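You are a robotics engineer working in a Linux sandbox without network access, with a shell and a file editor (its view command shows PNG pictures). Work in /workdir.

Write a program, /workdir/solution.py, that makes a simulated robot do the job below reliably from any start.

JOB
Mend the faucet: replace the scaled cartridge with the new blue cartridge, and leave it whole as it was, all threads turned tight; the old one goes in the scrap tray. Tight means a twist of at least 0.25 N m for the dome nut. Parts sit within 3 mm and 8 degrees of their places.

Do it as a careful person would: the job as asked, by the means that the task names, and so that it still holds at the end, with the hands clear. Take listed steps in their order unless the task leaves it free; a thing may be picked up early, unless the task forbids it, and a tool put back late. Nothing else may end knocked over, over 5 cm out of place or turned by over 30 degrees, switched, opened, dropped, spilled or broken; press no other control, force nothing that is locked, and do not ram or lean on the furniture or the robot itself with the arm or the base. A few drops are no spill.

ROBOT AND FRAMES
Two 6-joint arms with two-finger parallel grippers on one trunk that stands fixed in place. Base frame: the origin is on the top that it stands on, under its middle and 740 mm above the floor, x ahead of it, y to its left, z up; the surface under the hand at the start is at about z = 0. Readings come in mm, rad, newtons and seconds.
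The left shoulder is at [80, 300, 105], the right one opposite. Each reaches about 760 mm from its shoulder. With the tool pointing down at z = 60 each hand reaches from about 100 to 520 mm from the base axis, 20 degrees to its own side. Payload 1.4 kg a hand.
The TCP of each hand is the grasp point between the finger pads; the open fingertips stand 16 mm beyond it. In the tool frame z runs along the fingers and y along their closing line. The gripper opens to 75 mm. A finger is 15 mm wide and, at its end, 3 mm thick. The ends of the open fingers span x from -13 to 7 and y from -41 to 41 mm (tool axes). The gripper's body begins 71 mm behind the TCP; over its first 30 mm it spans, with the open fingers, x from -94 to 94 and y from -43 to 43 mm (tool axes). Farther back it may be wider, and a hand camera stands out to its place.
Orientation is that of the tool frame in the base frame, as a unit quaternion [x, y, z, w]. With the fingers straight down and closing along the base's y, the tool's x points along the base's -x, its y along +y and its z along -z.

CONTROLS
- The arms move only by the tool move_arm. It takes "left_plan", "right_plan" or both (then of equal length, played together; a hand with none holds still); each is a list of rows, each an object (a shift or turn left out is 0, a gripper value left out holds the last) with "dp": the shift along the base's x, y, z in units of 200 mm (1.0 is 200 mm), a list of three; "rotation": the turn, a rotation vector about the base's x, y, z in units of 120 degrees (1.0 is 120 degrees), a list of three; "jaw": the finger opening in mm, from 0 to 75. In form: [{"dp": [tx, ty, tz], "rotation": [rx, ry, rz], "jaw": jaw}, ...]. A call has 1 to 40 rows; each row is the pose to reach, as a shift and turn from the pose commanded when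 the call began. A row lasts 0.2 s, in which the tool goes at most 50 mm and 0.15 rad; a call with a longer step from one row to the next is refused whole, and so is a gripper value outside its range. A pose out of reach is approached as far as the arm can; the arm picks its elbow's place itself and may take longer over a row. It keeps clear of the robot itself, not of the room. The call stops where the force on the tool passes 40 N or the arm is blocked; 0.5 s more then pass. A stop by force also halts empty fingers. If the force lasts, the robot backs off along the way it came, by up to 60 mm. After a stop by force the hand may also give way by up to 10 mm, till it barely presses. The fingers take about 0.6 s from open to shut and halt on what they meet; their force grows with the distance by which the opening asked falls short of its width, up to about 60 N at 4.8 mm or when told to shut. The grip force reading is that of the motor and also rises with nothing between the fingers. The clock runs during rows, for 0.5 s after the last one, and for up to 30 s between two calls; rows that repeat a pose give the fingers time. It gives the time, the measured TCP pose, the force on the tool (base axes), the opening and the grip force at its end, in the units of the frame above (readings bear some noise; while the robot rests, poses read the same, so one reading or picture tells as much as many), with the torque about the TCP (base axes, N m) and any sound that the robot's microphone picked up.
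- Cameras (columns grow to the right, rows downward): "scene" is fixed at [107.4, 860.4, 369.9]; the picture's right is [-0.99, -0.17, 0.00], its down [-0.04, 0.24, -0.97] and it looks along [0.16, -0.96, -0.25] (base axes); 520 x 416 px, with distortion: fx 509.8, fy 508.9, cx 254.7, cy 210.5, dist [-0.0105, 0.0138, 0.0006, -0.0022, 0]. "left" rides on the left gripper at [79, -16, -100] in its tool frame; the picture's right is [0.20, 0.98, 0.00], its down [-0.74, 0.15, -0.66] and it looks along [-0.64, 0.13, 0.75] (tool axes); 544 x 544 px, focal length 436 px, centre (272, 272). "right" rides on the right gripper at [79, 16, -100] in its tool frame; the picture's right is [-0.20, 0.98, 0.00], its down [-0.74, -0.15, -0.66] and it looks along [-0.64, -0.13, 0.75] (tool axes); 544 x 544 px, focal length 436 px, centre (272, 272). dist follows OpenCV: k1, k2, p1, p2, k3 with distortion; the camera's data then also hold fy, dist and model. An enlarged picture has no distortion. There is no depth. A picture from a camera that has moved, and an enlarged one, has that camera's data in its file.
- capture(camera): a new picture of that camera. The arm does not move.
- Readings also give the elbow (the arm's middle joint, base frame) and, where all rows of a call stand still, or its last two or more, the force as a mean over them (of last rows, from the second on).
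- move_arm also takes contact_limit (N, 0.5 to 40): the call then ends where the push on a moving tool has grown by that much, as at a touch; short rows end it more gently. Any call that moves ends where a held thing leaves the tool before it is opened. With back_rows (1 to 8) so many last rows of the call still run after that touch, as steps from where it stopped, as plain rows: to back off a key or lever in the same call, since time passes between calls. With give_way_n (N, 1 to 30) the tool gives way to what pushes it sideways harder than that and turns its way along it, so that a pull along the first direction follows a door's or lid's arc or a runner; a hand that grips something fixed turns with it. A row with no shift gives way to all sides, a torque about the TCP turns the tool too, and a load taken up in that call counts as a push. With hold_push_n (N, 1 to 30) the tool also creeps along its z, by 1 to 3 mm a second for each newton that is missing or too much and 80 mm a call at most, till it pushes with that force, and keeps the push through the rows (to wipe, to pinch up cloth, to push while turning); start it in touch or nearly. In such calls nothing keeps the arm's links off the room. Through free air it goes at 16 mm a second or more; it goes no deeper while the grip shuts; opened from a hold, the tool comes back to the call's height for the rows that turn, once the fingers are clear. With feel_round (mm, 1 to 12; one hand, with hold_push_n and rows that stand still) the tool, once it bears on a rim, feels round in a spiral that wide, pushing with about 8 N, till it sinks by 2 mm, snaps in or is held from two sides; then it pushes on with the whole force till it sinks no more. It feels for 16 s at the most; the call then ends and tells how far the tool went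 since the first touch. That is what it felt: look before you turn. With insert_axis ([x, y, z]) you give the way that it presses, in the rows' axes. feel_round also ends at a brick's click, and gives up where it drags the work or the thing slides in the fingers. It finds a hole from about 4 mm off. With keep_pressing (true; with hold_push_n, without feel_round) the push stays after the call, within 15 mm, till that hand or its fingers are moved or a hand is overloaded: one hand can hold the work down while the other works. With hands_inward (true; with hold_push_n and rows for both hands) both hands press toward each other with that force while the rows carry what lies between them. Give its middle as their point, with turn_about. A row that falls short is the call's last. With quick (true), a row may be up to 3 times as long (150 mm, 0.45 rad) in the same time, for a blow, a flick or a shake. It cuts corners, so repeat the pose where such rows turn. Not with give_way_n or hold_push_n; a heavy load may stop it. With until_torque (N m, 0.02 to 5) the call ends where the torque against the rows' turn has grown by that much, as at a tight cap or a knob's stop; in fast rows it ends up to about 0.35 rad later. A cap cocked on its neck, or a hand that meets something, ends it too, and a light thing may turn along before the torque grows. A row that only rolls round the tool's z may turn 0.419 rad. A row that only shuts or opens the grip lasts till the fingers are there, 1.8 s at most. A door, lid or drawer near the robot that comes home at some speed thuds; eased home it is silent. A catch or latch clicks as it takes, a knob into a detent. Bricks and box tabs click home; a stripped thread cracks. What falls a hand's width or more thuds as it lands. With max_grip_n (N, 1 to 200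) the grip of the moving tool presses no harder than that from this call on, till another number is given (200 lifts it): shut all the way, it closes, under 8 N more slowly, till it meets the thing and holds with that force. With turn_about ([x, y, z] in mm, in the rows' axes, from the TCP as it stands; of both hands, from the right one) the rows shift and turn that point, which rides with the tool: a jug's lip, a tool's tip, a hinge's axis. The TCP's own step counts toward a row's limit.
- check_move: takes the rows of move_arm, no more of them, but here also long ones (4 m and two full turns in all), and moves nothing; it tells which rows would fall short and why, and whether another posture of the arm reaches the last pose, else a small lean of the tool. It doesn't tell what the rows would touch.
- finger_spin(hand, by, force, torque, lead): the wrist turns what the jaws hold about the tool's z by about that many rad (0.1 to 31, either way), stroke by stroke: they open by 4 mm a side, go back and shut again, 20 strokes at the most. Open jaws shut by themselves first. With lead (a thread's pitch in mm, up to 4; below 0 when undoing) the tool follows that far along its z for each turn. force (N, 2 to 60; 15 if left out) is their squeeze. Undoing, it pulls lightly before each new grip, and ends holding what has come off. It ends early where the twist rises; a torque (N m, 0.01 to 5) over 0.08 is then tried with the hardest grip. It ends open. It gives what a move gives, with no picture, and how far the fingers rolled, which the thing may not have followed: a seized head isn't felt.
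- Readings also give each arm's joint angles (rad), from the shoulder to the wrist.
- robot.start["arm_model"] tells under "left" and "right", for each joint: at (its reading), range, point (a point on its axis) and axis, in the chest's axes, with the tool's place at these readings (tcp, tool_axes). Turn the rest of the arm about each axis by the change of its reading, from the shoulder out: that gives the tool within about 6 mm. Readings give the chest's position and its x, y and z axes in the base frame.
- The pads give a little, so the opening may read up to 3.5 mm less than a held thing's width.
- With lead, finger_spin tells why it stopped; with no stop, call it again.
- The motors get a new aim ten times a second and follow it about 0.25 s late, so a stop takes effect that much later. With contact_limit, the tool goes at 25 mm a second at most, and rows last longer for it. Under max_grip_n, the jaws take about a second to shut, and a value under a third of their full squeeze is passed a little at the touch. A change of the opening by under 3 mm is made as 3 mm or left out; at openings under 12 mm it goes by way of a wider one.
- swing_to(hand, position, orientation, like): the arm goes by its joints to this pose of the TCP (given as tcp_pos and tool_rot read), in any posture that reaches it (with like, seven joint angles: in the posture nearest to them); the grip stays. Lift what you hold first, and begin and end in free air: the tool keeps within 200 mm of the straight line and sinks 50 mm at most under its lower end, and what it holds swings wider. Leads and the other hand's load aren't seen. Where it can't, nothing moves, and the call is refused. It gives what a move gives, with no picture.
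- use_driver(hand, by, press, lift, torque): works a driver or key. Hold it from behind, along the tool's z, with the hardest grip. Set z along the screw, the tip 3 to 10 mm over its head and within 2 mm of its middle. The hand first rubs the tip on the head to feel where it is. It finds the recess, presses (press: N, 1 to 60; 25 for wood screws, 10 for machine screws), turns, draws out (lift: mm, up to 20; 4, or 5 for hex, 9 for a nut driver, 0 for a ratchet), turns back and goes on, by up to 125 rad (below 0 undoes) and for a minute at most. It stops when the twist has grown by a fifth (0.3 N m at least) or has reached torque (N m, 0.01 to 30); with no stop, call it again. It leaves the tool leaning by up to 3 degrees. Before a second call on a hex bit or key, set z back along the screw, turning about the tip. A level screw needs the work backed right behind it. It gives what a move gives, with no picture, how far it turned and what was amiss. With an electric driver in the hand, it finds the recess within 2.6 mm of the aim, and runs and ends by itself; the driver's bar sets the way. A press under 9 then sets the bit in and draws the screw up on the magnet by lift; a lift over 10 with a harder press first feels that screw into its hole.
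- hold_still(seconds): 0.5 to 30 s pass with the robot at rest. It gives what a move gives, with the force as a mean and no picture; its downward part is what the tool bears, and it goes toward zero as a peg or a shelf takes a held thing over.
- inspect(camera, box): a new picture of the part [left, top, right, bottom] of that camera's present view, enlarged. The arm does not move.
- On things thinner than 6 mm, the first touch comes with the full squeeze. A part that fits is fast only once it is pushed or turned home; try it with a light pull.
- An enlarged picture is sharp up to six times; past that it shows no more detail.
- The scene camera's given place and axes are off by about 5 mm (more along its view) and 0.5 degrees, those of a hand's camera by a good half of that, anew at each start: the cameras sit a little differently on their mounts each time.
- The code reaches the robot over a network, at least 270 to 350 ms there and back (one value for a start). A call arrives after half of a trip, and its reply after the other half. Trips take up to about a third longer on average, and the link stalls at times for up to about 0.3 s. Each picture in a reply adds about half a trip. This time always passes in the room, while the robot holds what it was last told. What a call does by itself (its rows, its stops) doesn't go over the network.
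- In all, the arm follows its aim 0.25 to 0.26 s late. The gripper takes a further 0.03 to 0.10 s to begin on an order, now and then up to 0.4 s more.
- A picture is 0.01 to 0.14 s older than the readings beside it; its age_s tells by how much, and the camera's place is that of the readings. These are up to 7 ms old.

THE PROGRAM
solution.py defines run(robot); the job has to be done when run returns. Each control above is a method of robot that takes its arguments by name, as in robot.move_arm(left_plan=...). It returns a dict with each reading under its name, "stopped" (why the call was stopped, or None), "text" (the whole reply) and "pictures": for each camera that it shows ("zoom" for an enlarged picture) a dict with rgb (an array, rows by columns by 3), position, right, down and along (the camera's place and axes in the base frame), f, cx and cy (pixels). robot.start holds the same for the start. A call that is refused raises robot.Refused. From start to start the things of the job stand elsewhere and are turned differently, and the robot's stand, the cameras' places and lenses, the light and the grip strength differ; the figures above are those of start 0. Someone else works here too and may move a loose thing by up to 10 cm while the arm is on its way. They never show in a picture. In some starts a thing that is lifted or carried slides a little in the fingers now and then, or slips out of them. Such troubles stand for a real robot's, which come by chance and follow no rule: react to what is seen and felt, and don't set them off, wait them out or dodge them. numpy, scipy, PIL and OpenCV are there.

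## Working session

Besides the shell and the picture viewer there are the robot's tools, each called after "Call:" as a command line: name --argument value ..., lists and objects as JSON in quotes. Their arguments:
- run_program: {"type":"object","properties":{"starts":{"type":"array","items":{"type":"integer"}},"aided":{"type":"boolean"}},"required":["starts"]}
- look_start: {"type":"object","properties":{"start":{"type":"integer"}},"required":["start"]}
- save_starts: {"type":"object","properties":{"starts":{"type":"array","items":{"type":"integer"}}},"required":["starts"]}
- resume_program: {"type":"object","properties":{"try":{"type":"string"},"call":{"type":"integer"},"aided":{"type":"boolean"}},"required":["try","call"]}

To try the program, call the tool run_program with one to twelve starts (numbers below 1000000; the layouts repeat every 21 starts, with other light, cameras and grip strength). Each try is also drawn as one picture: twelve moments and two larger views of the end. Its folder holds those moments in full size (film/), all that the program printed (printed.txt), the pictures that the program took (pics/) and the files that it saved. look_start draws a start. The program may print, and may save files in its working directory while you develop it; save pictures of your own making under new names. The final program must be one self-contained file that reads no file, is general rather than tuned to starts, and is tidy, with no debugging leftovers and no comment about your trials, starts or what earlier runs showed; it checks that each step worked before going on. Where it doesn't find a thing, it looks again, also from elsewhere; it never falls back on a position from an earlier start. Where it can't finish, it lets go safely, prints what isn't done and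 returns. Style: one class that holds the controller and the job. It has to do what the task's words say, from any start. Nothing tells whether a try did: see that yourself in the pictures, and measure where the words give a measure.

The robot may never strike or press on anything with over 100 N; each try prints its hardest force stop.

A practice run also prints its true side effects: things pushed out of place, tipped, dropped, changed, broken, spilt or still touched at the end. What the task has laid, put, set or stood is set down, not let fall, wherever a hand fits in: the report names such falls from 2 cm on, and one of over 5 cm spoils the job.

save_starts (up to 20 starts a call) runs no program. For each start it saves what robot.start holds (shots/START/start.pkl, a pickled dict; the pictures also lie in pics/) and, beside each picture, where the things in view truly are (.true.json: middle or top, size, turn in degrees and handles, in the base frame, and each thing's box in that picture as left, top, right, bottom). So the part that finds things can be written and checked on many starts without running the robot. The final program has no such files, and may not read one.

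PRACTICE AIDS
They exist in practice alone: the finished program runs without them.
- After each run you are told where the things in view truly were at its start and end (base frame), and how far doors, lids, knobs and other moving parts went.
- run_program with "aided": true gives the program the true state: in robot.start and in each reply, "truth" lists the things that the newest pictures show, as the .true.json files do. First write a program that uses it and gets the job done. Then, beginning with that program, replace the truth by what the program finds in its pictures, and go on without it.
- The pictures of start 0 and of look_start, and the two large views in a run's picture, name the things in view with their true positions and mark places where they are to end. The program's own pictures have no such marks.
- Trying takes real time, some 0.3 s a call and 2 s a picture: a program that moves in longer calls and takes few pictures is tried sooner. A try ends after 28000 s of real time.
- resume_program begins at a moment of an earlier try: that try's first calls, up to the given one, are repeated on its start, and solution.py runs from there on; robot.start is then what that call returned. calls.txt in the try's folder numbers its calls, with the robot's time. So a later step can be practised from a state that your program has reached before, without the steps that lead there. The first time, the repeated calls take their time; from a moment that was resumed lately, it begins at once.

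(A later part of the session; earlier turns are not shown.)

Call:
run_program --starts '[0,21,4,7]' --aided true

```text
start 0: the program ran to its end; ended at 56 s after 27 calls; force stops 0; side effects: mx lever is still touched; picture: runs/008_start0/film.png
truly, at the start (base frame, mm): blue cartridge middle [234.0, 294.0, 33.0], turned -89.0 degrees; dome nut middle [315.0, 100.0, 108.0], turned -90.0 degrees; lever handle middle [282.0, 100.0, 138.0], turned -90.0 degrees; scrap tray middle [338.0, -122.0, 15.0], turned -71.0 degrees; leaflet middle [594.0, 56.0, 133.0], turned -101.0 degrees; pen pot middle [710.0, -450.0, 49.0], turned -90.0 degrees; tool box middle [700.0, 590.0, 62.0], turned -90.0 degrees
truly, at the end (base frame, mm): blue cartridge middle [234.0, 294.0, 33.0], turned -89.0 degrees; dome nut middle [315.0, 100.0, 108.0], turned -90.0 degrees; lever handle middle [271.0, 99.0, 172.0], turned -91.0 degrees; scaled cartridge middle [314.0, 100.0, 111.0], turned -90.0 degrees; scrap tray middle [338.0, -122.0, 15.0], turned -71.0 degrees; leaflet middle [594.0, 56.0, 133.0], turned -101.0 degrees; pen pot middle [710.0, -450.0, 49.0], turned -90.0 degrees
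   sight 3 348 0.78 [  3.23  13.1  -11.36   3.45   3.08   0.95]
   sight 6 243 0.68 [-2.36 -3.85  2.46  0.06 -0.27 -0.59]
   sight 9 265 0.78 [-0.22  0.41 -0.53 -0.04  0.28  0.04]
   sight 11 242 0.84 [ 1.   -0.4   0.03  0.02 -0.05 -0.09]
[-1.56 -6.49  9.92 71.02 -5.45 11.96 15.65  0.73 -2.25  9.76 -1.43  0.17  0.17 -0.13  0.01  0.01  0.12  0.07 -1.99 -1.52 -0.63  0.35 -0.48 -2.27]
   settle 14 [-3.69 -1.62  7.12 -1.55 -4.34 -3.17] [-0.66  1.3  -1.53  0.04  0.33 -0.02]
   settle 15 [-0.69  8.38 -6.88  1.45 -0.34  3.83] [ 1.22 -1.1  -0.48  0.03  0.14  0.24]
   settle 16 [ 3.31 -4.62  9.12 -0.55 -0.34 -3.17] [-2.19  0.79 -1.26  0.2   0.18 -0.36]
   sight 17 116 0.49 [-0.07 -0.15  0.03  0.08  0.08  0.01]
   grip 18 43.8 59.7 [0.0, 1.3, 0.5]
held 18 tool [-16.04  -0.16 147.78  -0.12 -19.76  -0.28] F [0.0, 1.3, 0.5] [-0.22, 0.14, -0.03] 43.8 [([282.0, 100.0, 138.0], -90.0, 0)]
      ! 19 ['heard: pop']
pull 15 19 tool [-17.02   0.2  156.81   0.06 -19.41  -0.34] F [-0.2, 1.5, -3.0] [-0.04, -0.01, -0.01] 43.8 [([281.0, 101.0, 146.0], -90.0, 0)]
pull 22 20 tool [-16.84   0.88 163.83   0.06 -19.45  -0.33] F [-0.7, 0.9, -3.1] [-0.01, -0.01, 0.0] 43.8 [([281.0, 101.0, 153.0], -90.0, 0)]
pull 30 21 tool [-18.74   2.57 173.67   0.17 -19.33  -0.35] F [-0.9, 1.9, -3.4] [-0.01, -0.02, 0.01] 43.8 [([279.0, 103.0, 163.0], -90.0, 0)]
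pull 40 22 tool [-19.61   3.3  184.33   0.06 -19.45  -0.33] F [-1.3, 1.8, -2.9] [-0.05, 0.01, -0.02] 43.8 [([278.0, 103.0, 175.0], -90.0, 0)]
carry 23 tool [ 25.37  75.79 184.29   2.9  -19.45  16.04] F [-2.1, 0.9, -3.7] [0.0, -0.04, -0.02] 43.8 [([324.0, 170.0, 175.0], -74.0, 0)]
carry 24 tool [-22.69   0.89 185.19  -0.04 -19.32  -0.49] F [0.2, -1.7, -1.4] [0.0, -0.06, 0.0] 43.8 [([274.0, 100.0, 175.0], -90.0, 0)]
carry 25 tool [ 22.8   73.96 184.07   2.99 -19.14  15.77] F [0.0, 1.0, -2.2] [-0.05, 0.03, -0.02] 43.8 [([322.0, 169.0, 175.0], -74.0, 0)]
carry 26 tool [-26.04  -0.5  182.73   0.17 -18.94  -0.94] F [0.6, -0.8, -0.2] [0.06, -0.04, 0.04] 43.8 [([271.0, 99.0, 172.0], -91.0, 1)]

start 21: the program ran to its end; ended at 52 s after 26 calls; force stops 0; side effects: mx lever is still touched; picture: runs/008_start21/film.png
truly, at the start (base frame, mm): blue cartridge middle [234.0, 294.0, 33.0], turned -89.0 degrees; dome nut middle [315.0, 100.0, 108.0], turned -90.0 degrees; lever handle middle [282.0, 100.0, 138.0], turned -90.0 degrees; scrap tray middle [338.0, -122.0, 15.0], turned -71.0 degrees; leaflet middle [594.0, 56.0, 133.0], turned -101.0 degrees; pen pot middle [710.0, -450.0, 49.0], turned -90.0 degrees; tool box lid middle [699.0, 590.0, 167.0], turned to -0.0 degrees (shut 0.0, open 105.0); tool box middle [700.0, 590.0, 62.0], turned -90.0 degrees
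truly, at the end (base frame, mm): blue cartridge middle [234.0, 294.0, 33.0], turned -89.0 degrees; dome nut middle [315.0, 100.0, 108.0], turned -90.0 degrees; lever handle middle [280.0, 106.0, 167.0], turned -90.0 degrees; scaled cartridge middle [314.0, 100.0, 111.0], turned -90.0 degrees; scrap tray middle [338.0, -122.0, 15.0], turned -71.0 degrees; leaflet middle [594.0, 56.0, 133.0], turned -101.0 degrees; pen pot middle [710.0, -450.0, 49.0], turned -90.0 degrees
truly, parts that move: tool box lid turns from 0 (shut) to 105 (open) degrees: -0 at the start, -0 to -0 on the way, -0 at the end
   sight 3 343 0.8 [  4.81  12.47 -11.47   3.46   3.28   0.74]
   sight 6 233 0.67 [-2.19 -3.85  2.25  0.18 -0.37 -0.57]
   sight 9 263 0.77 [ 0.12  0.31 -0.52 -0.06  0.25  0.04]
   sight 11 238 0.84 [ 1.44 -0.59 -0.21  0.05 -0.1  -0.02]
[ 0.54 -1.95 -2.55 79.69 -6.68 11.21 17.57  1.03 -3.99 10.63 -0.61 -0.06  0.07 -0.01  0.02 -0.22 -1.34 -0.09 -2.15 -1.59 -0.56  0.85 -0.47 -2.26]
   settle 14 [ 0.22 -0.78  7.62 -0.26 -1.89 -4.25] [-1.43  1.04 -1.92  0.27  0.35 -0.26]
   settle 15 [-1.78  1.22 -2.38  5.74 -1.89  1.75] [-0.46  0.66  0.15  0.07  0.26  0.17]
   sight 16 129 0.57 [-0.85 -0.68 -0.35  0.04  0.08 -0.13]
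   grip 17 43.6 60.5 [-1.0, 0.9, 0.2]
held 17 tool [-14.59  -1.38 148.76  -0.28 -19.81   0.08] F [-1.0, 0.9, 0.2] [-0.23, -0.02, -0.09] 43.6 [([282.0, 100.0, 138.0], -90.0, 0)]
pull 15 18 tool [-15.4   -1.09 150.1    0.17 -19.16  -0.02] F [-1.3, 5.4, -8.7] [-0.92, -0.29, -0.24] 43.6 [([282.0, 100.0, 138.0], -90.0, 0)]
      ! 19 ['heard: pop']
pull 22 19 tool [-15.61  -0.92 164.65   0.06 -19.29  -0.  ] F [-1.1, 1.2, -4.0] [-0.03, -0.01, -0.04] 43.6 [([282.0, 100.0, 153.0], -90.0, 0)]
pull 30 20 tool [-15.72  -0.05 174.45  -0.11 -19.49   0.08] F [-1.8, 1.3, -3.2] [-0.01, -0.01, -0.03] 43.6 [([282.0, 100.0, 163.0], -90.0, 1)]
pull 40 21 tool [-16.86   1.   185.34  -0.23 -19.62   0.1 ] F [-2.4, 2.6, -4.0] [-0.01, 0.0, 0.01] 43.6 [([280.0, 101.0, 174.0], -90.0, 1)]
carry 22 tool [ 29.79  76.57 183.51   2.96 -19.31  16.56] F [-0.5, 0.3, -1.4] [-0.08, 0.02, -0.04] 43.6 [([328.0, 172.0, 174.0], -73.0, 1)]
carry 23 tool [-17.24   4.89 181.23   0.4  -18.92   0.28] F [0.8, -1.5, -1.2] [0.06, -0.04, 0.01] 43.6 [([279.0, 105.0, 170.0], -90.0, 0)]
carry 24 tool [ 27.55  79.25 178.62   3.57 -18.42  16.57] F [-2.1, 1.9, -3.8] [-0.07, -0.04, -0.02] 43.6 [([326.0, 175.0, 169.0], -73.0, 0)]
carry 25 tool [-16.84   5.75 178.51   0.82 -18.5    0.38] F [0.2, -1.0, -0.4] [0.04, -0.04, 0.01] 43.6 [([280.0, 106.0, 168.0], -90.0, 1)]

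start 4: the program ran to its end; ended at 51 s after 26 calls; force stops 0; side effects: mx lever is still touched; picture: runs/008_start4/film.png
truly, at the start (base frame, mm): blue cartridge middle [130.0, 23.0, 33.0], turned 11.0 degrees; dome nut middle [315.0, -100.0, 108.0], turned -90.0 degrees; lever handle middle [282.0, -100.0, 138.0], turned -90.0 degrees; scrap tray middle [200.0, -418.0, 15.0], turned -110.0 degrees; leaflet middle [572.0, -84.0, 133.0], turned -80.0 degrees; tool box lid middle [699.0, 390.0, 167.0], turned to -0.0 degrees (shut 0.0, open 105.0); tool box middle [700.0, 390.0, 62.0], turned -90.0 degrees
truly, at the end (base frame, mm): blue cartridge middle [130.0, 23.0, 33.0], turned 11.0 degrees; dome nut middle [315.0, -100.0, 108.0], turned -90.0 degrees; lever handle middle [281.0, -104.0, 172.0], turned -91.0 degrees; scaled cartridge middle [314.0, -100.0, 111.0], turned -90.0 degrees; leaflet middle [572.0, -84.0, 133.0], turned -80.0 degrees; tool box lid middle [699.0, 390.0, 167.0], turned to -0.0 degrees (shut 0.0, open 105.0); tool box middle [700.0, 390.0, 62.0], turned -90.0 degrees; scrap tray middle [200.0, -418.0, 15.0], turned -110.0 degrees
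truly, parts that move: tool box lid turns from 0 (shut) to 105 (open) degrees: -0 at the start, -0 to -0 on the way, -0 at the end
   sight 3 277 0.75 [ 0.01 -7.2  -3.46 -2.62  1.   -0.36]
   sight 6 258 0.71 [ 1.1  -1.91 -2.94 -0.2   0.4  -0.41]
   sight 9 220 0.79 [ 0.21  2.06 -1.23 -0.06 -0.    0.28]
   sight 11 279 0.8 [ 0.42 -0.2  -1.42 -0.23  0.51 -0.07]
[ -7.08  12.06 -32.43  52.51  18.17  -6.56   3.26  -3.08  -3.51 -15.51   0.98  -0.79   0.46   0.39  -0.01  -0.69   0.53  -0.63  -1.93   1.37   0.23   0.03   0.8   -2.28]
   settle 14 [-2.24  1.38  4.02 -0.94 -4.51 -0.04] [-0.47 -0.36 -1.54  0.01  0.36 -0.06]
   settle 15 [-1.24  1.38 -2.98  2.06  0.49 -5.04] [ 0.46 -0.43  0.38 -0.14  0.    0.19]
   sight 16 111 0.53 [-0.71  1.16 -0.86 -0.05 -0.15  0.34]
   grip 17 43.8 52.1 [-0.3, -0.4, 0.4]
held 17 tool [-13.42   0.22 148.79  -0.15 -20.14   0.25] F [-0.3, -0.4, 0.4] [0.03, 0.0, -0.02] 43.8 [([282.0, -100.0, 138.0], -90.0, 0)]
pull 15 18 tool [-14.26   0.43 148.04  -0.78 -18.93   0.27] F [-1.6, -4.2, -10.8] [0.8, -0.17, 0.12] 43.8 [([282.0, -100.0, 138.0], -90.0, 0)]
      ! 19 ['heard: pop']
pull 22 19 tool [-15.03  -0.15 162.13  -0.62 -19.1    0.25] F [-0.2, -0.4, -3.8] [-0.01, -0.02, 0.0] 43.8 [([281.0, -101.0, 152.0], -90.0, 0)]
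pull 30 20 tool [-16.1   -0.63 170.86  -0.54 -19.19   0.29] F [-1.2, -0.7, -3.8] [0.03, 0.01, 0.0] 43.8 [([280.0, -102.0, 160.0], -90.0, 0)]
pull 40 21 tool [-16.64  -1.01 183.55  -0.27 -19.48   0.25] F [-0.7, -1.4, -3.2] [0.01, -0.04, -0.02] 43.8 [([280.0, -102.0, 174.0], -90.0, 1)]
carry 22 tool [ 31.17 -82.4  184.55  -3.33 -19.59 -16.7 ] F [0.7, 0.1, -0.5] [0.05, 0.05, 0.02] 43.8 [([328.0, -175.0, 174.0], -107.0, 1)]
carry 23 tool [-15.67  -3.91 183.55  -0.47 -19.4    0.02] F [0.6, 0.4, 0.0] [-0.04, -0.02, -0.04] 43.8 [([280.0, -103.0, 173.0], -90.0, 1)]
carry 24 tool [ 31.97 -85.07 182.09  -3.71 -18.94 -17.19] F [-1.4, -3.3, -3.6] [0.07, -0.02, -0.02] 43.8 [([329.0, -178.0, 172.0], -108.0, 0)]
carry 25 tool [-14.37  -5.21 182.07  -0.68 -19.07  -0.32] F [-0.8, 0.5, -0.8] [-0.02, -0.06, 0.01] 43.8 [([281.0, -104.0, 172.0], -91.0, 0)]

start 7: the program ran to its end; ended at 51 s after 27 calls; force stops 0; side effects: mx lever is still touched; picture: runs/008_start7/film.png
truly, at the start (base frame, mm): blue cartridge middle [254.0, 213.0, 33.0], turned -22.0 degrees; dome nut middle [265.0, 50.0, 108.0], turned -90.0 degrees; lever handle middle [232.0, 50.0, 138.0], turned -90.0 degrees; scrap top [313.0, -243.0, 4.0], turned -52.0 degrees; scrap tray middle [313.0, -243.0, 15.0], turned -52.0 degrees; leaflet middle [573.0, -36.0, 133.0], turned -71.0 degrees; pen pot middle [660.0, -500.0, 49.0], turned -90.0 degrees; tool box middle [650.0, 540.0, 62.0], turned -90.0 degrees
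truly, at the end (base frame, mm): blue cartridge middle [254.0, 213.0, 33.0], turned -22.0 degrees; dome nut middle [265.0, 50.0, 108.0], turned -90.0 degrees; lever handle middle [222.0, 48.0, 173.0], turned -92.0 degrees; scaled cartridge middle [264.0, 50.0, 111.0], turned -90.0 degrees; scrap top [313.0, -243.0, 4.0], turned -52.0 degrees; scrap tray middle [313.0, -243.0, 15.0], turned -52.0 degrees; leaflet middle [573.0, -36.0, 133.0], turned -71.0 degrees; pen pot middle [660.0, -500.0, 49.0], turned -90.0 degrees
   sight 4 286 0.76 [-3.58 -3.64  2.86 -0.03 -2.    0.16]
   sight 7 256 0.82 [ 0.53  0.38  1.71 -0.02 -0.31 -0.28]
   sight 10 285 0.74 [ 0.43  1.33 -0.9   0.05  0.11  0.33]
   sight 12 268 0.77 [ 0.08 -0.19  0.1   0.08 -0.03 -0.24]
[ -1.16   3.26   2.11 -27.9   11.64  -6.04  -6.36   3.3    2.3   13.64 -12.31   0.13   0.14   0.01  -0.02  -1.2    0.18   0.04  -1.88  -0.48  -0.17  -0.02  -0.43  -1.89]
   settle 15 [-0.54  6.07  1.86  1.75 -2.97 -0.19] [-0.59  0.32 -2.41  0.35  0.46 -0.  ]
   settle 16 [-0.54  0.07 -3.14  1.75 -0.97 -4.19] [ 0.15 -0.03  0.79 -0.01 -0.   -0.21]
   sight 17 162 0.6 [-0.7  -1.46 -0.33  0.02  0.15  0.27]
   grip 18 43.8 52.3 [0.4, -2.1, 0.8]
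held 18 tool [-14.37   1.12 148.68   0.48 -19.9   -0.21] F [0.4, -2.1, 0.8] [0.47, 0.05, 0.12] 43.8 [([232.0, 50.0, 138.0], -90.0, 0)]
      ! 19 ['heard: pop']
pull 15 19 tool [-14.96   2.99 157.14   0.8  -19.68  -0.18] F [-1.1, 0.9, -3.1] [-0.09, -0.01, -0.03] 43.8 [([231.0, 51.0, 146.0], -90.0, 0)]
pull 22 20 tool [-14.97   2.83 164.63   0.66 -19.79  -0.16] F [0.1, 1.6, -2.6] [-0.04, -0.02, -0.01] 43.8 [([231.0, 51.0, 154.0], -90.0, 0)]
pull 30 21 tool [-16.27   3.25 175.86   0.46 -19.92  -0.24] F [-1.7, 1.8, -3.9] [-0.03, 0.0, 0.01] 43.8 [([231.0, 52.0, 166.0], -90.0, 0)]
pull 40 22 tool [-16.46   3.37 186.17   0.44 -19.95  -0.35] F [-0.9, 3.3, -3.9] [-0.01, -0.01, 0.02] 43.8 [([231.0, 52.0, 175.0], -90.0, 0)]
carry 23 tool [ 48.22  70.33 186.18   3.59 -19.97  16.46] F [0.3, 1.3, -2.7] [-0.07, 0.01, -0.02] 43.8 [([296.0, 113.0, 175.0], -73.0, 0)]
carry 24 tool [-18.73   1.04 185.82   0.39 -19.98  -0.73] F [0.2, 0.3, -1.1] [-0.02, 0.0, -0.04] 43.8 [([226.0, 49.0, 175.0], -91.0, 0)]
carry 25 tool [ 45.28  68.58 184.56   3.7  -19.77  15.85] F [1.8, -0.8, -1.5] [-0.06, 0.05, -0.01] 43.8 [([293.0, 111.0, 173.0], -74.0, 0)]
carry 26 tool [-21.64   0.25 183.42   0.63 -19.74  -1.29] F [-0.4, -0.3, -1.6] [0.04, -0.02, -0.04] 43.8 [([223.0, 48.0, 173.0], -92.0, 0)]
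```

```bash
cd /workdir; for d in $(ls -d runs/*|tail -4); do echo $d; cat $d/printed.txt; done
```

```text
runs/008_start0
   sight 3 348 0.78 [  3.23  13.1  -11.36   3.45   3.08   0.95]
   sight 6 243 0.68 [-2.36 -3.85  2.46  0.06 -0.27 -0.59]
   sight 9 265 0.78 [-0.22  0.41 -0.53 -0.04  0.28  0.04]
   sight 11 242 0.84 [ 1.   -0.4   0.03  0.02 -0.05 -0.09]
[-1.56 -6.49  9.92 71.02 -5.45 11.96 15.65  0.73 -2.25  9.76 -1.43  0.17  0.17 -0.13  0.01  0.01  0.12  0.07 -1.99 -1.52 -0.63  0.35 -0.48 -2.27]
   settle 14 [-3.69 -1.62  7.12 -1.55 -4.34 -3.17] [-0.66  1.3  -1.53  0.04  0.33 -0.02]
   settle 15 [-0.69  8.38 -6.88  1.45 -0.34  3.83] [ 1.22 -1.1  -0.48  0.03  0.14  0.24]
   settle 16 [ 3.31 -4.62  9.12 -0.55 -0.34 -3.17] [-2.19  0.79 -1.26  0.2   0.18 -0.36]
   sight 17 116 0.49 [-0.07 -0.15  0.03  0.08  0.08  0.01]
   grip 18 43.8 59.7 [0.0, 1.3, 0.5]
held 18 tool [-16.04  -0.16 147.78  -0.12 -19.76  -0.28] F [0.0, 1.3, 0.5] [-0.22, 0.14, -0.03] 43.8 [([282.0, 100.0, 138.0], -90.0, 0)]
      ! 19 ['heard: pop']
pull 15 19 tool [-17.02   0.2  156.81   0.06 -19.41  -0.34] F [-0.2, 1.5, -3.0] [-0.04, -0.01, -0.01] 43.8 [([281.0, 101.0, 146.0], -90.0, 0)]
pull 22 20 tool [-16.84   0.88 163.83   0.06 -19.45  -0.33] F [-0.7, 0.9, -3.1] [-0.01, -0.01, 0.0] 43.8 [([281.0, 101.0, 153.0], -90.0, 0)]
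pull 30 21 tool [-18.74   2.57 173.67   0.17 -19.33  -0.35] F [-0.9, 1.9, -3.4] [-0.01, -0.02, 0.01] 43.8 [([279.0, 103.0, 163.0], -90.0, 0)]
pull 40 22 tool [-19.61   3.3  184.33   0.06 -19.45  -0.33] F [-1.3, 1.8, -2.9] [-0.05, 0.01, -0.02] 43.8 [([278.0, 103.0, 175.0], -90.0, 0)]
carry 23 tool [ 25.37  75.79 184.29   2.9  -19.45  16.04] F [-2.1, 0.9, -3.7] [0.0, -0.04, -0.02] 43.8 [([324.0, 170.0, 175.0], -74.0, 0)]
carry 24 tool [-22.69   0.89 185.19  -0.04 -19.32  -0.49] F [0.2, -1.7, -1.4] [0.0, -0.06, 0.0] 43.8 [([274.0, 100.0, 175.0], -90.0, 0)]
carry 25 tool [ 22.8   73.96 184.07   2.99 -19.14  15.77] F [0.0, 1.0, -2.2] [-0.05, 0.03, -0.02] 43.8 [([322.0, 169.0, 175.0], -74.0, 0)]
carry 26 tool [-26.04  -0.5  182.73   0.17 -18.94  -0.94] F [0.6, -0.8, -0.2] [0.06, -0.04, 0.04] 43.8 [([271.0, 99.0, 172.0], -91.0, 1)]
runs/008_start21
   sight 3 343 0.8 [  4.81  12.47 -11.47   3.46   3.28   0.74]
   sight 6 233 0.67 [-2.19 -3.85  2.25  0.18 -0.37 -0.57]
   sight 9 263 0.77 [ 0.12  0.31 -0.52 -0.06  0.25  0.04]
   sight 11 238 0.84 [ 1.44 -0.59 -0.21  0.05 -0.1  -0.02]
[ 0.54 -1.95 -2.55 79.69 -6.68 11.21 17.57  1.03 -3.99 10.63 -0.61 -0.06  0.07 -0.01  0.02 -0.22 -1.34 -0.09 -2.15 -1.59 -0.56  0.85 -0.47 -2.26]
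   settle 14 [ 0.22 -0.78  7.62 -0.26 -1.89 -4.25] [-1.43  1.04 -1.92  0.27  0.35 -0.26]
   settle 15 [-1.78  1.22 -2.38  5.74 -1.89  1.75] [-0.46  0.66  0.15  0.07  0.26  0.17]
   sight 16 129 0.57 [-0.85 -0.68 -0.35  0.04  0.08 -0.13]
   grip 17 43.6 60.5 [-1.0, 0.9, 0.2]
held 17 tool [-14.59  -1.38 148.76  -0.28 -19.81   0.08] F [-1.0, 0.9, 0.2] [-0.23, -0.02, -0.09] 43.6 [([282.0, 100.0, 138.0], -90.0, 0)]
pull 15 18 tool [-15.4   -1.09 150.1    0.17 -19.16  -0.02] F [-1.3, 5.4, -8.7] [-0.92, -0.29, -0.24] 43.6 [([282.0, 100.0, 138.0], -90.0, 0)]
      ! 19 ['heard: pop']
pull 22 19 tool [-15.61  -0.92 164.65   0.06 -19.29  -0.  ] F [-1.1, 1.2, -4.0] [-0.03, -0.01, -0.04] 43.6 [([282.0, 100.0, 153.0], -90.0, 0)]
pull 30 20 tool [-15.72  -0.05 174.45  -0.11 -19.49   0.08] F [-1.8, 1.3, -3.2] [-0.01, -0.01, -0.03] 43.6 [([282.0, 100.0, 163.0], -90.0, 1)]
pull 40 21 tool [-16.86   1.   185.34  -0.23 -19.62   0.1 ] F [-2.4, 2.6, -4.0] [-0.01, 0.0, 0.01] 43.6 [([280.0, 101.0, 174.0], -90.0, 1)]
carry 22 tool [ 29.79  76.57 183.51   2.96 -19.31  16.56] F [-0.5, 0.3, -1.4] [-0.08, 0.02, -0.04] 43.6 [([328.0, 172.0, 174.0], -73.0, 1)]
carry 23 tool [-17.24   4.89 181.23   0.4  -18.92   0.28] F [0.8, -1.5, -1.2] [0.06, -0.04, 0.01] 43.6 [([279.0, 105.0, 170.0], -90.0, 0)]
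carry 24 tool [ 27.55  79.25 178.62   3.57 -18.42  16.57] F [-2.1, 1.9, -3.8] [-0.07, -0.04, -0.02] 43.6 [([326.0, 175.0, 169.0], -73.0, 0)]
carry 25 tool [-16.84   5.75 178.51   0.82 -18.5    0.38] F [0.2, -1.0, -0.4] [0.04, -0.04, 0.01] 43.6 [([280.0, 106.0, 168.0], -90.0, 1)]
runs/008_start4
   sight 3 277 0.75 [ 0.01 -7.2  -3.46 -2.62  1.   -0.36]
   sight 6 258 0.71 [ 1.1  -1.91 -2.94 -0.2   0.4  -0.41]
   sight 9 220 0.79 [ 0.21  2.06 -1.23 -0.06 -0.    0.28]
   sight 11 279 0.8 [ 0.42 -0.2  -1.42 -0.23  0.51 -0.07]
[ -7.08  12.06 -32.43  52.51  18.17  -6.56   3.26  -3.08  -3.51 -15.51   0.98  -0.79   0.46   0.39  -0.01  -0.69   0.53  -0.63  -1.93   1.37   0.23   0.03   0.8   -2.28]
   settle 14 [-2.24  1.38  4.02 -0.94 -4.51 -0.04] [-0.47 -0.36 -1.54  0.01  0.36 -0.06]
   settle 15 [-1.24  1.38 -2.98  2.06  0.49 -5.04] [ 0.46 -0.43  0.38 -0.14  0.    0.19]
   sight 16 111 0.53 [-0.71  1.16 -0.86 -0.05 -0.15  0.34]
   grip 17 43.8 52.1 [-0.3, -0.4, 0.4]
held 17 tool [-13.42   0.22 148.79  -0.15 -20.14   0.25] F [-0.3, -0.4, 0.4] [0.03, 0.0, -0.02] 43.8 [([282.0, -100.0, 138.0], -90.0, 0)]
pull 15 18 tool [-14.26   0.43 148.04  -0.78 -18.93   0.27] F [-1.6, -4.2, -10.8] [0.8, -0.17, 0.12] 43.8 [([282.0, -100.0, 138.0], -90.0, 0)]
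      ! 19 ['heard: pop']
pull 22 19 tool [-15.03  -0.15 162.13  -0.62 -19.1    0.25] F [-0.2, -0.4, -3.8] [-0.01, -0.02, 0.0] 43.8 [([281.0, -101.0, 152.0], -90.0, 0)]
pull 30 20 tool [-16.1   -0.63 170.86  -0.54 -19.19   0.29] F [-1.2, -0.7, -3.8] [0.03, 0.01, 0.0] 43.8 [([280.0, -102.0, 160.0], -90.0, 0)]
pull 40 21 tool [-16.64  -1.01 183.55  -0.27 -19.48   0.25] F [-0.7, -1.4, -3.2] [0.01, -0.04, -0.02] 43.8 [([280.0, -102.0, 174.0], -90.0, 1)]
carry 22 tool [ 31.17 -82.4  184.55  -3.33 -19.59 -16.7 ] F [0.7, 0.1, -0.5] [0.05, 0.05, 0.02] 43.8 [([328.0, -175.0, 174.0], -107.0, 1)]
carry 23 tool [-15.67  -3.91 183.55  -0.47 -19.4    0.02] F [0.6, 0.4, 0.0] [-0.04, -0.02, -0.04] 43.8 [([280.0, -103.0, 173.0], -90.0, 1)]
carry 24 tool [ 31.97 -85.07 182.09  -3.71 -18.94 -17.19] F [-1.4, -3.3, -3.6] [0.07, -0.02, -0.02] 43.8 [([329.0, -178.0, 172.0], -108.0, 0)]
carry 25 tool [-14.37  -5.21 182.07  -0.68 -19.07  -0.32] F [-0.8, 0.5, -0.8] [-0.02, -0.06, 0.01] 43.8 [([281.0, -104.0, 172.0], -91.0, 0)]
runs/008_start7
   sight 4 286 0.76 [-3.58 -3.64  2.86 -0.03 -2.    0.16]
   sight 7 256 0.82 [ 0.53  0.38  1.71 -0.02 -0.31 -0.28]
   sight 10 285 0.74 [ 0.43  1.33 -0.9   0.05  0.11  0.33]
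   sight 12 268 0.77 [ 0.08 -0.19  0.1   0.08 -0.03 -0.24]
[ -1.16   3.26   2.11 -27.9   11.64  -6.04  -6.36   3.3    2.3   13.64 -12.31   0.13   0.14   0.01  -0.02  -1.2    0.18   0.04  -1.88  -0.48  -0.17  -0.02  -0.43  -1.89]
   settle 15 [-0.54  6.07  1.86  1.75 -2.97 -0.19] [-0.59  0.32 -2.41  0.35  0.46 -0.  ]
   settle 16 [-0.54  0.07 -3.14  1.75 -0.97 -4.19] [ 0.15 -0.03  0.79 -0.01 -0.   -0.21]
   sight 17 162 0.6 [-0.7  -1.46 -0.33  0.02  0.15  0.27]
   grip 18 43.8 52.3 [0.4, -2.1, 0.8]
held 18 tool [-14.37   1.12 148.68   0.48 -19.9   -0.21] F [0.4, -2.1, 0.8] [0.47, 0.05, 0.12] 43.8 [([232.0, 50.0, 138.0], -90.0, 0)]
      ! 19 ['heard: pop']
pull 15 19 tool [-14.96   2.99 157.14   0.8  -19.68  -0.18] F [-1.1, 0.9, -3.1] [-0.09, -0.01, -0.03] 43.8 [([231.0, 51.0, 146.0], -90.0, 0)]
pull 22 20 tool [-14.97   2.83 164.63   0.66 -19.79  -0.16] F [0.1, 1.6, -2.6] [-0.04, -0.02, -0.01] 43.8 [([231.0, 51.0, 154.0], -90.0, 0)]
pull 30 21 tool [-16.27   3.25 175.86   0.46 -19.92  -0.24] F [-1.7, 1.8, -3.9] [-0.03, 0.0, 0.01] 43.8 [([231.0, 52.0, 166.0], -90.0, 0)]
pull 40 22 tool [-16.46   3.37 186.17   0.44 -19.95  -0.35] F [-0.9, 3.3, -3.9] [-0.01, -0.01, 0.02] 43.8 [([231.0, 52.0, 175.0], -90.0, 0)]
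carry 23 tool [ 48.22  70.33 186.18   3.59 -19.97  16.46] F [0.3, 1.3, -2.7] [-0.07, 0.01, -0.02] 43.8 [([296.0, 113.0, 175.0], -73.0, 0)]
carry 24 tool [-18.73   1.04 185.82   0.39 -19.98  -0.73] F [0.2, 0.3, -1.1] [-0.02, 0.0, -0.04] 43.8 [([226.0, 49.0, 175.0], -91.0, 0)]
carry 25 tool [ 45.28  68.58 184.56   3.7  -19.77  15.85] F [1.8, -0.8, -1.5] [-0.06, 0.05, -0.01] 43.8 [([293.0, 111.0, 173.0], -74.0, 0)]
carry 26 tool [-21.64   0.25 183.42   0.63 -19.74  -1.29] F [-0.4, -0.3, -1.6] [0.04, -0.02, -0.04] 43.8 [([223.0, 48.0, 173.0], -92.0, 0)]
```

```bash
cd /workdir; ls dev runs | head -80; wc -l dev/*.py; cat dev/vis.py
```

```text
dev:
ba0.py
cal0.pkl
core1.py
crop.py
e1.py
e2.py
e3.py
e4.py
e5.py
kin.py
lib0.py
lib1.py
refine.py
sheet.py
t1.py
t2.py
t3.py
t4.py
t5.py
vis.py

runs:
002_start1
003_start16
004_start0
005_start0
006_start0
007_start0
008_start0
008_start21
008_start4
008_start7
   24 dev/ba0.py
  115 dev/core1.py
   12 dev/crop.py
   16 dev/e1.py
   16 dev/e2.py
   18 dev/e3.py
   26 dev/e4.py
   25 dev/e5.py
   32 dev/kin.py
   49 dev/lib0.py
   52 dev/lib1.py
   19 dev/refine.py
   14 dev/sheet.py
   29 dev/t1.py
   12 dev/t2.py
   49 dev/t3.py
   23 dev/t4.py
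   38 dev/t5.py
  150 dev/vis.py
  719 total
import numpy as np, cv2
from scipy.spatial.transform import Rotation as Rot
from scipy.ndimage import map_coordinates
GREY, SHINE, WHITE, BLUE, RED, BRASS = -0.33, -0.55, -0.5, 0.8, -1.7, -1.1
def box(x0, x1, y, z0, z1, top, side, fillet=0): return ('box', np.array([(x0 + x1) / 2, 0, (z0 + z1) / 2]), np.array([(x1 - x0) / 2, y, (z1 - z0) / 2]), top, side, fillet)
def cyl(r, z0, z1, top, side, fillet=0): return ('cyl', np.array([0, 0, (z0 + z1) / 2]), np.array([r, r, (z1 - z0) / 2]), top, side, fillet)
def at(s, x, y): return (s[0], s[1] + (x, y, 0)) + s[2:]
def pose(p=(0, 0, 0), R=np.eye(3)):
    T = np.eye(4); T[:3, :3] = R; T[:3, 3] = p; return T
def inv(T): return pose(-T[:3, :3].T @ T[:3, 3], T[:3, :3].T)
def app(T, X): return np.asarray(X, float) @ T[:3, :3].T + T[:3, 3]
def twist(x): return pose(x[:3], Rot.from_rotvec(x[3:]).as_matrix())
def untwist(T): return np.r_[T[:3, 3], Rot.from_matrix(T[:3, :3]).as_rotvec()]
def cast(solids, o, d):
    depth = np.full(len(d), np.inf); tone = np.zeros(len(d)); d = np.where(np.abs(d) < 1e-9, 1e-9, d)
    for kind, c, h, top, side, _ in solids:
        e = o - c; a, b = (-h - e) / d, (h - e) / d; lo, hi = np.minimum(a, b), np.maximum(a, b)
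        if kind == 'cyl':
            A = d[:, 0] ** 2 + d[:, 1] ** 2; B = d[:, :2] @ e[:2]; D = B * B - A * (e[:2] @ e[:2] - h[0] ** 2)
            root = np.sqrt(np.maximum(D, 0)); t0 = np.where(D > 0, (-B - root) / A, np.inf); t1 = (-B + root) / A
        else: t0, t1 = lo[:, :2].max(1), hi[:, :2].min(1)
        t = np.maximum(t0, lo[:, 2]); hit = (t < np.minimum(t1, hi[:, 2])) & (t > 0) & (t < depth)
        depth[hit] = t[hit]; tone[hit] = np.where(lo[:, 2] >= t0, top, side)[hit]
    return depth, tone
def outline(solids, o, gap=2.5):
    X, T, I = [], [], []
    def line(a, b, k):
        L = np.linalg.norm(b - a); n = int(L / gap)
        if L > 3.5:
            X.append(a + np.linspace(1.5 / L, 1 - 1.5 / L, max(n, 2))[:, None] * (b - a)); T.append(np.tile((b - a) / L, (len(X[-1]), 1))); I.append(np.full(len(X[-1]), k))
    for k, (kind, c, h, top, side, _) in enumerate(solids):
        if kind == 'box':
            for i in range(3):
                for u in (-1, 1):
                    for v in (-1, 1):
                        line(c + h * np.roll([-1, u, v], i), c + h * np.roll([1, u, v], i), k)
        else:
            a = np.linspace(0, 2 * np.pi, max(12, int(6.3 * h[0] / gap)), endpoint=False)
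            for z in (-1, 1):
                X.append(c + h * np.c_[np.cos(a), np.sin(a), z + 0 * a]); T.append(np.c_[-np.sin(a), np.cos(a), 0 * a]); I.append(np.full(len(a), k))
            e = o - c; r = np.hypot(e[0], e[1])
            if r > h[0]:
                for s in (-1, 1):
                    a = np.arctan2(e[1], e[0]) + s * np.arccos(h[0] / r)
                    line(c + h * (np.cos(a), np.sin(a), -1), c + h * (np.cos(a), np.sin(a), 1), k)
    return np.vstack(X), np.vstack(T), np.concatenate(I)
def rounded(solids, X, I, o):
    X = X.copy()
    for k, (kind, c, h, top, side, fillet) in enumerate(solids):
        e = (X - c) / h; on = (I == k) & (e[:, 2] > 0.999)
        if fillet and on.any():
            m = e[on] * (1, 1, 0) if kind == 'cyl' else np.where(np.abs(e[on]) > 0.999, e[on], 0) * (1, 1, 0)
            d = o - X[on]; a = (np.arctan2((d * m).sum(1), d[:, 2]) + 1.8)[:, None] / 2
            X[on] += fillet * ((np.sin(a) - 1) * m + (np.cos(a) - 1) * (0, 0, 1))
    return X
def project(v, X): return v['f'] * X[..., :2] / X[..., 2:] + v['c']
def rays(v, u): return np.c_[(u - v['c']) / v['f'], np.ones(len(u))]
def make_view(pic, free=None):
    im = np.log(pic['rgb'].astype(np.float32) + 4); b = im[..., 2] - im[..., 0]
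    top = b[:b.shape[0] // 2]; table = np.median(top[(top > 0.2) & (top < 0.75)])
    return dict(rgb=pic['rgb'], b=cv2.GaussianBlur(b - table, (0, 0), 0.7), f=pic['f'], c=np.array([pic['cx'], pic['cy']]) - 0.5, free=np.ones(b.shape, bool) if free is None else free)
def samples(v, solids, T, others=(), gap=2.5):
    """T: object in the camera frame."""
    X, D, I = outline(solids, inv(T)[:3, 3], gap); Y = app(T, X); ok = Y[:, 2] > 20
    X, D, I, Y = X[ok], D[ok], I[ok], Y[ok]
    u = project(v, Y); t = project(v, app(T, X + 0.1 * D)) - u; t /= np.linalg.norm(t, axis=1)[:, None] + 1e-9; n = t[:, ::-1] * (1, -1)
    H, W = v['b'].shape; ok = (u > 4).all(1) & (u < (W - 5, H - 5)).all(1); ui = np.clip(u.round().astype(int), 0, (W - 1, H - 1)); ok &= v['free'][ui[:, 1], ui[:, 0]]
    X, Y, u, n, I = X[ok], Y[ok], u[ok], n[ok], I[ok]
    d = rays(v, np.vstack([u - 0.7 * n, u + 0.7 * n, u, u - 3 * n, u + 3 * n])); depth = np.full(len(d), np.inf); tone = np.zeros(len(d))
    for S, P in [(solids, T)] + list(others):
        z, b = cast(S, inv(P)[:3, 3], d @ P[:3, :3]); near = z < depth; depth[near], tone[near] = z[near], b[near]
    tone = tone.reshape(5, -1); step = tone[1] - tone[0]
    ok = (depth.reshape(5, -1)[2] > Y[:, 2] - 0.3) & (np.abs(step) > 0.2) & ((tone[4] - tone[3]) * step > 0.5 * step ** 2)
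    v['sharp'] = X[ok]; X = rounded(solids, X[ok], I[ok], inv(T)[:3, 3])
    return X, project(v, app(T, X)), n[ok], step[ok], I[ok]
def match(v, u, n, step, reach):
    s = np.arange(-reach - 1.5, reach + 1.6, 0.5); t = n[:, ::-1] * (1, -1)
    P = u[:, None, None] + s[None, :, None, None] * n[:, None, None] + np.array([-1.2, 0, 1.2])[None, None, :, None] * t[:, None, None]
    prof = map_coordinates(v['b'], [P[..., 1], P[..., 0]], order=1, mode='nearest').mean(2)
    g = (prof[:, 4:] - prof[:, :-4]) * np.sign(step)[:, None]; s = s[2:-2]
    mid = g[:, 1:-1]; score = np.where((mid >= g[:, :-2]) & (mid >= g[:, 2:]), np.minimum(mid / np.abs(step)[:, None], 0.45), 0)
    k = (score * (1 - 0.5 * (s[1:-1] / reach) ** 2)).argmax(1); i = np.arange(len(u))
    a, b, c = g[i, k], g[i, k + 1], g[i, k + 2]
    return s[k + 1] + 0.25 * (a - c) / np.minimum(a - 2 * b + c, -1e-9), score[i, k] > 0.16
def jac(v, T, X, n):
    Y = app(T, X); G = np.c_[n, -(n * Y[:, :2]).sum(1) / Y[:, 2]] * (v['f'] / Y[:, 2:]) @ T[:3, :3]
    return np.c_[G, np.cross(X, G)]
def fit(v, solids, T, sigma, others=(), reaches=(12, 8, 5, 3, 2.5, 2.5), gap=2.5):
    T0 = T; W0 = np.diag(1 / np.asarray(sigma, float) ** 2)
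    for reach in reaches:
        X, u, n, step, I = samples(v, solids, T, others, gap); off, ok = match(v, u, n, step, reach)
        aim = u + off[:, None] * n
        for it in range(4):
            r = ((aim - project(v, app(T, X))) * n).sum(1); J = jac(v, T, X, n)
            w = ok / (1 + (r / max(0.7, reach / 2 ** it)) ** 2) ** 2 / 1.5 ** 2
            H = J.T @ (w[:, None] * J); T = T @ twist(np.linalg.solve(H + W0, J.T @ (w * r) - W0 @ untwist(inv(T0) @ T)))
    good = ok & (np.abs(r) < 1.2)
    return dict(T=T, H=H, n=int(good.sum()), share=good.sum() / max(len(good), 1), X=X, aim=aim, nrm=n, good=good, r=r, I=I, ok=ok)
def draw(v, f, s=2, im=None):
    if im is None: im = cv2.resize(v['rgb'][..., ::-1], None, fx=s, fy=s, interpolation=cv2.INTER_CUBIC)
    for u, g in zip(project(v, app(f['T'], f['X'])), f['good']):
        cv2.circle(im, tuple(int(round((x + .5) * s - .5)) for x in u), 1, (0, 255, 0) if g else (0, 0, 255), -1)
    return im
def cam_of(pic): return pose(pic['position'], Rot.from_matrix(np.array([pic['right'], pic['down'], pic['along']]).T).as_matrix())
def tool_of(r, h): return pose(r[h + '_tcp_pos'], Rot.from_quat(r[h + '_tool_rot']).as_matrix())
def search(v, solids, T, reach, others=(), step=2):
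    X, u, n, st, I = samples(v, solids, T, others, 4)
    b = cv2.GaussianBlur(np.clip(v['b'], -0.6, 0.6), (0, 0), 1.5); gx, gy = [cv2.Sobel(b, -1, 1 - k, k) / 8 * v['free'] for k in (0, 1)]
    s = np.arange(-reach, reach + 1, step); S = np.stack(np.meshgrid(s, s), -1).reshape(-1, 2)
    P = np.clip(u.round().astype(int)[None] + S[:, None], 0, b.shape[0] - 1)
    g = (gx[P[..., 1], P[..., 0]] * n[:, 0] + gy[P[..., 1], P[..., 0]] * n[:, 1]) * np.sign(st)
    sc = np.clip(g / 0.05, -0.5, 1).mean(1); k = sc.argmax(); m = u.mean(0)
    a, c = rays(v, np.array([m, m + S[k]])); w = np.cross(a, c) / np.linalg.norm(a) / np.linalg.norm(c)
    return twist(np.r_[0, 0, 0, w]) @ T, sc[k]
MOUNT = {'left': twist(np.array([78.8, -16.3, -100.1, -0.5991, -0.4883, 1.304])), 'right': twist(np.array([78.8, 16.3, -100.1, -0.5152, -0.6332, 1.6901]))}
FINGER = np.array([[6.7, 25.4, -55.0], [6.3, 7.6, -11.5], [6.2, 2.7, 16.4], [4.5, 0.6, 17.2], [-6.7, -0.4, 14.4], [-50.0, 2.2, -34.3]])
FINGER_MARKS = [(0, .45, .92, 8), (1, .15, .85, 7), (2, .4, .6, 2), (3, .35, .65, 3), (4, .15, .9, 10)]
def free_mask(pic, mount, jaw):
    v = dict(f=pic['f'], c=np.array([pic['cx'], pic['cy']]) - 0.5); m = np.zeros(pic['rgb'].shape[:2], np.uint8)
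    tip = np.vstack([FINGER[1:], [6.5, 0, -12]]); root = np.vstack([FINGER[:2], [6.5, 0, -12], [-80, 2, -68], [7, 1, -72], [7, 27, -72]])
    bodies = [B * (1, s, 1) + (0, s * jaw / 2, 0) for s in (-1, 1) for B in (tip, root)] + [np.array([[x, y, z] for x in (-80, 9) for y in (-70, 70) for z in (-66, -100)])]
    for B in bodies:
        cv2.fillConvexPoly(m, cv2.convexHull(project(v, app(inv(mount), B)).round().astype(np.int32)), 1)
    k = int(5 * pic['f'] / 436) * 2 + 1
    return cv2.dilate(m, np.ones((k, k), np.uint8)) == 0
def fit_mount(pic, h, jaw):
    v = make_view(pic); red = pic['rgb'][..., 2].astype(np.float32); v['b'] = cv2.GaussianBlur(red / np.median(red[:200]), (0, 0), .7)
    X, D = [], []
    for s in (-1, 1):
        W = FINGER * (1, s, 1) + (0, s * jaw / 2, 0)
        for k, a, b, n in FINGER_MARKS:
            X += list(W[k] + np.linspace(a, b, n)[:, None] * (W[k + 1] - W[k])); D += [-s * (W[k + 1] - W[k])] * n
    X, D = np.array(X), np.array(D); T0 = inv(MOUNT[h]); best = None
    W0 = np.diag(1 / np.array([3, 3, 3, .005, .005, .005]) ** 2)
    for guess in [(0, 0), (5, 0), (-5, 0), (0, 5), (0, -5)]:
        T = pose(guess + (0,)) @ T0
        for reach in (16, 10, 6, 4, 2.5, 2.5):
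            u = project(v, app(T, X)); t = project(v, app(T, X + .01 * D)) - u; n = t[:, ::-1] * (1, -1) / np.linalg.norm(t, axis=1)[:, None]
            off, ok = match(v, u, n, np.full(len(u), .6), reach); ok &= np.abs(u[:, 0] - 272) < 266; aim = u + off[:, None] * n
            for it in range(3):
                r = ((aim - project(v, app(T, X))) * n).sum(1); J = jac(v, T, X, n); w = ok / (1 + (r / max(.7, reach / 2 ** it)) ** 2) ** 2
                T = T @ twist(np.linalg.solve(J.T @ (w[:, None] * J) + W0, J.T @ (w * r) - W0 @ untwist(inv(T0) @ T)))
        if best is None or w.sum() > best[0]: best = (w.sum(), inv(T))
    return best[1], best[0] / len(X)
DIM = dict(px=50, py=60, pz=10, pz0=0, boy=72.5, boz=5.5, bor=5, lx=12, ly=82.5, lz=3, dx=-4, dy=3.2, dr=2.7, dz=151.7, hz=151, hh=22, blx=-88, bly=15, blz=151, spx=-119, spy=20, spz=74, bh=26, bz=93, fb=3, fs=3, fh=2, fl=2)
def body_solids(P=DIM):
    S = [box(-P['px'], P['px'], P['py'], P['pz0'], P['pz'], GREY, GREY), box(-P['lx'], P['lx'], P['ly'], P['pz0'], P['lz'], GREY, GREY), box(-P['bh'], P['bh'], P['bh'], 10, 45, GREY, GREY), box(-P['bh'], P['bh'], P['bh'], 45, P['bz'], SHINE, 0, P['fb']), box(P['spx'], -P['bh'], P['spy'], 57, P['spz'], SHINE, 0, P['fs'])]
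    return S + [at(cyl(P['bor'], P['lz'], P['boz'], SHINE, GREY), 0, s * P['boy']) for s in (-1, 1)]
def lever_solids(P=DIM):
    return [box(-P['hh'], P['hh'], P['hh'], 125, P['hz'], SHINE, 0, P['fh']), box(P['blx'], -P['hh'], P['bly'], 144, P['blz'], SHINE, 0, P['fl']), at(cyl(P['dr'], P['dz'] - .3, P['dz'], RED, RED), P['dx'], P['dy']), at(cyl(P['dr'], P['dz'] - .3, P['dz'], BLUE, BLUE), P['dx'], -P['dy'])]
```

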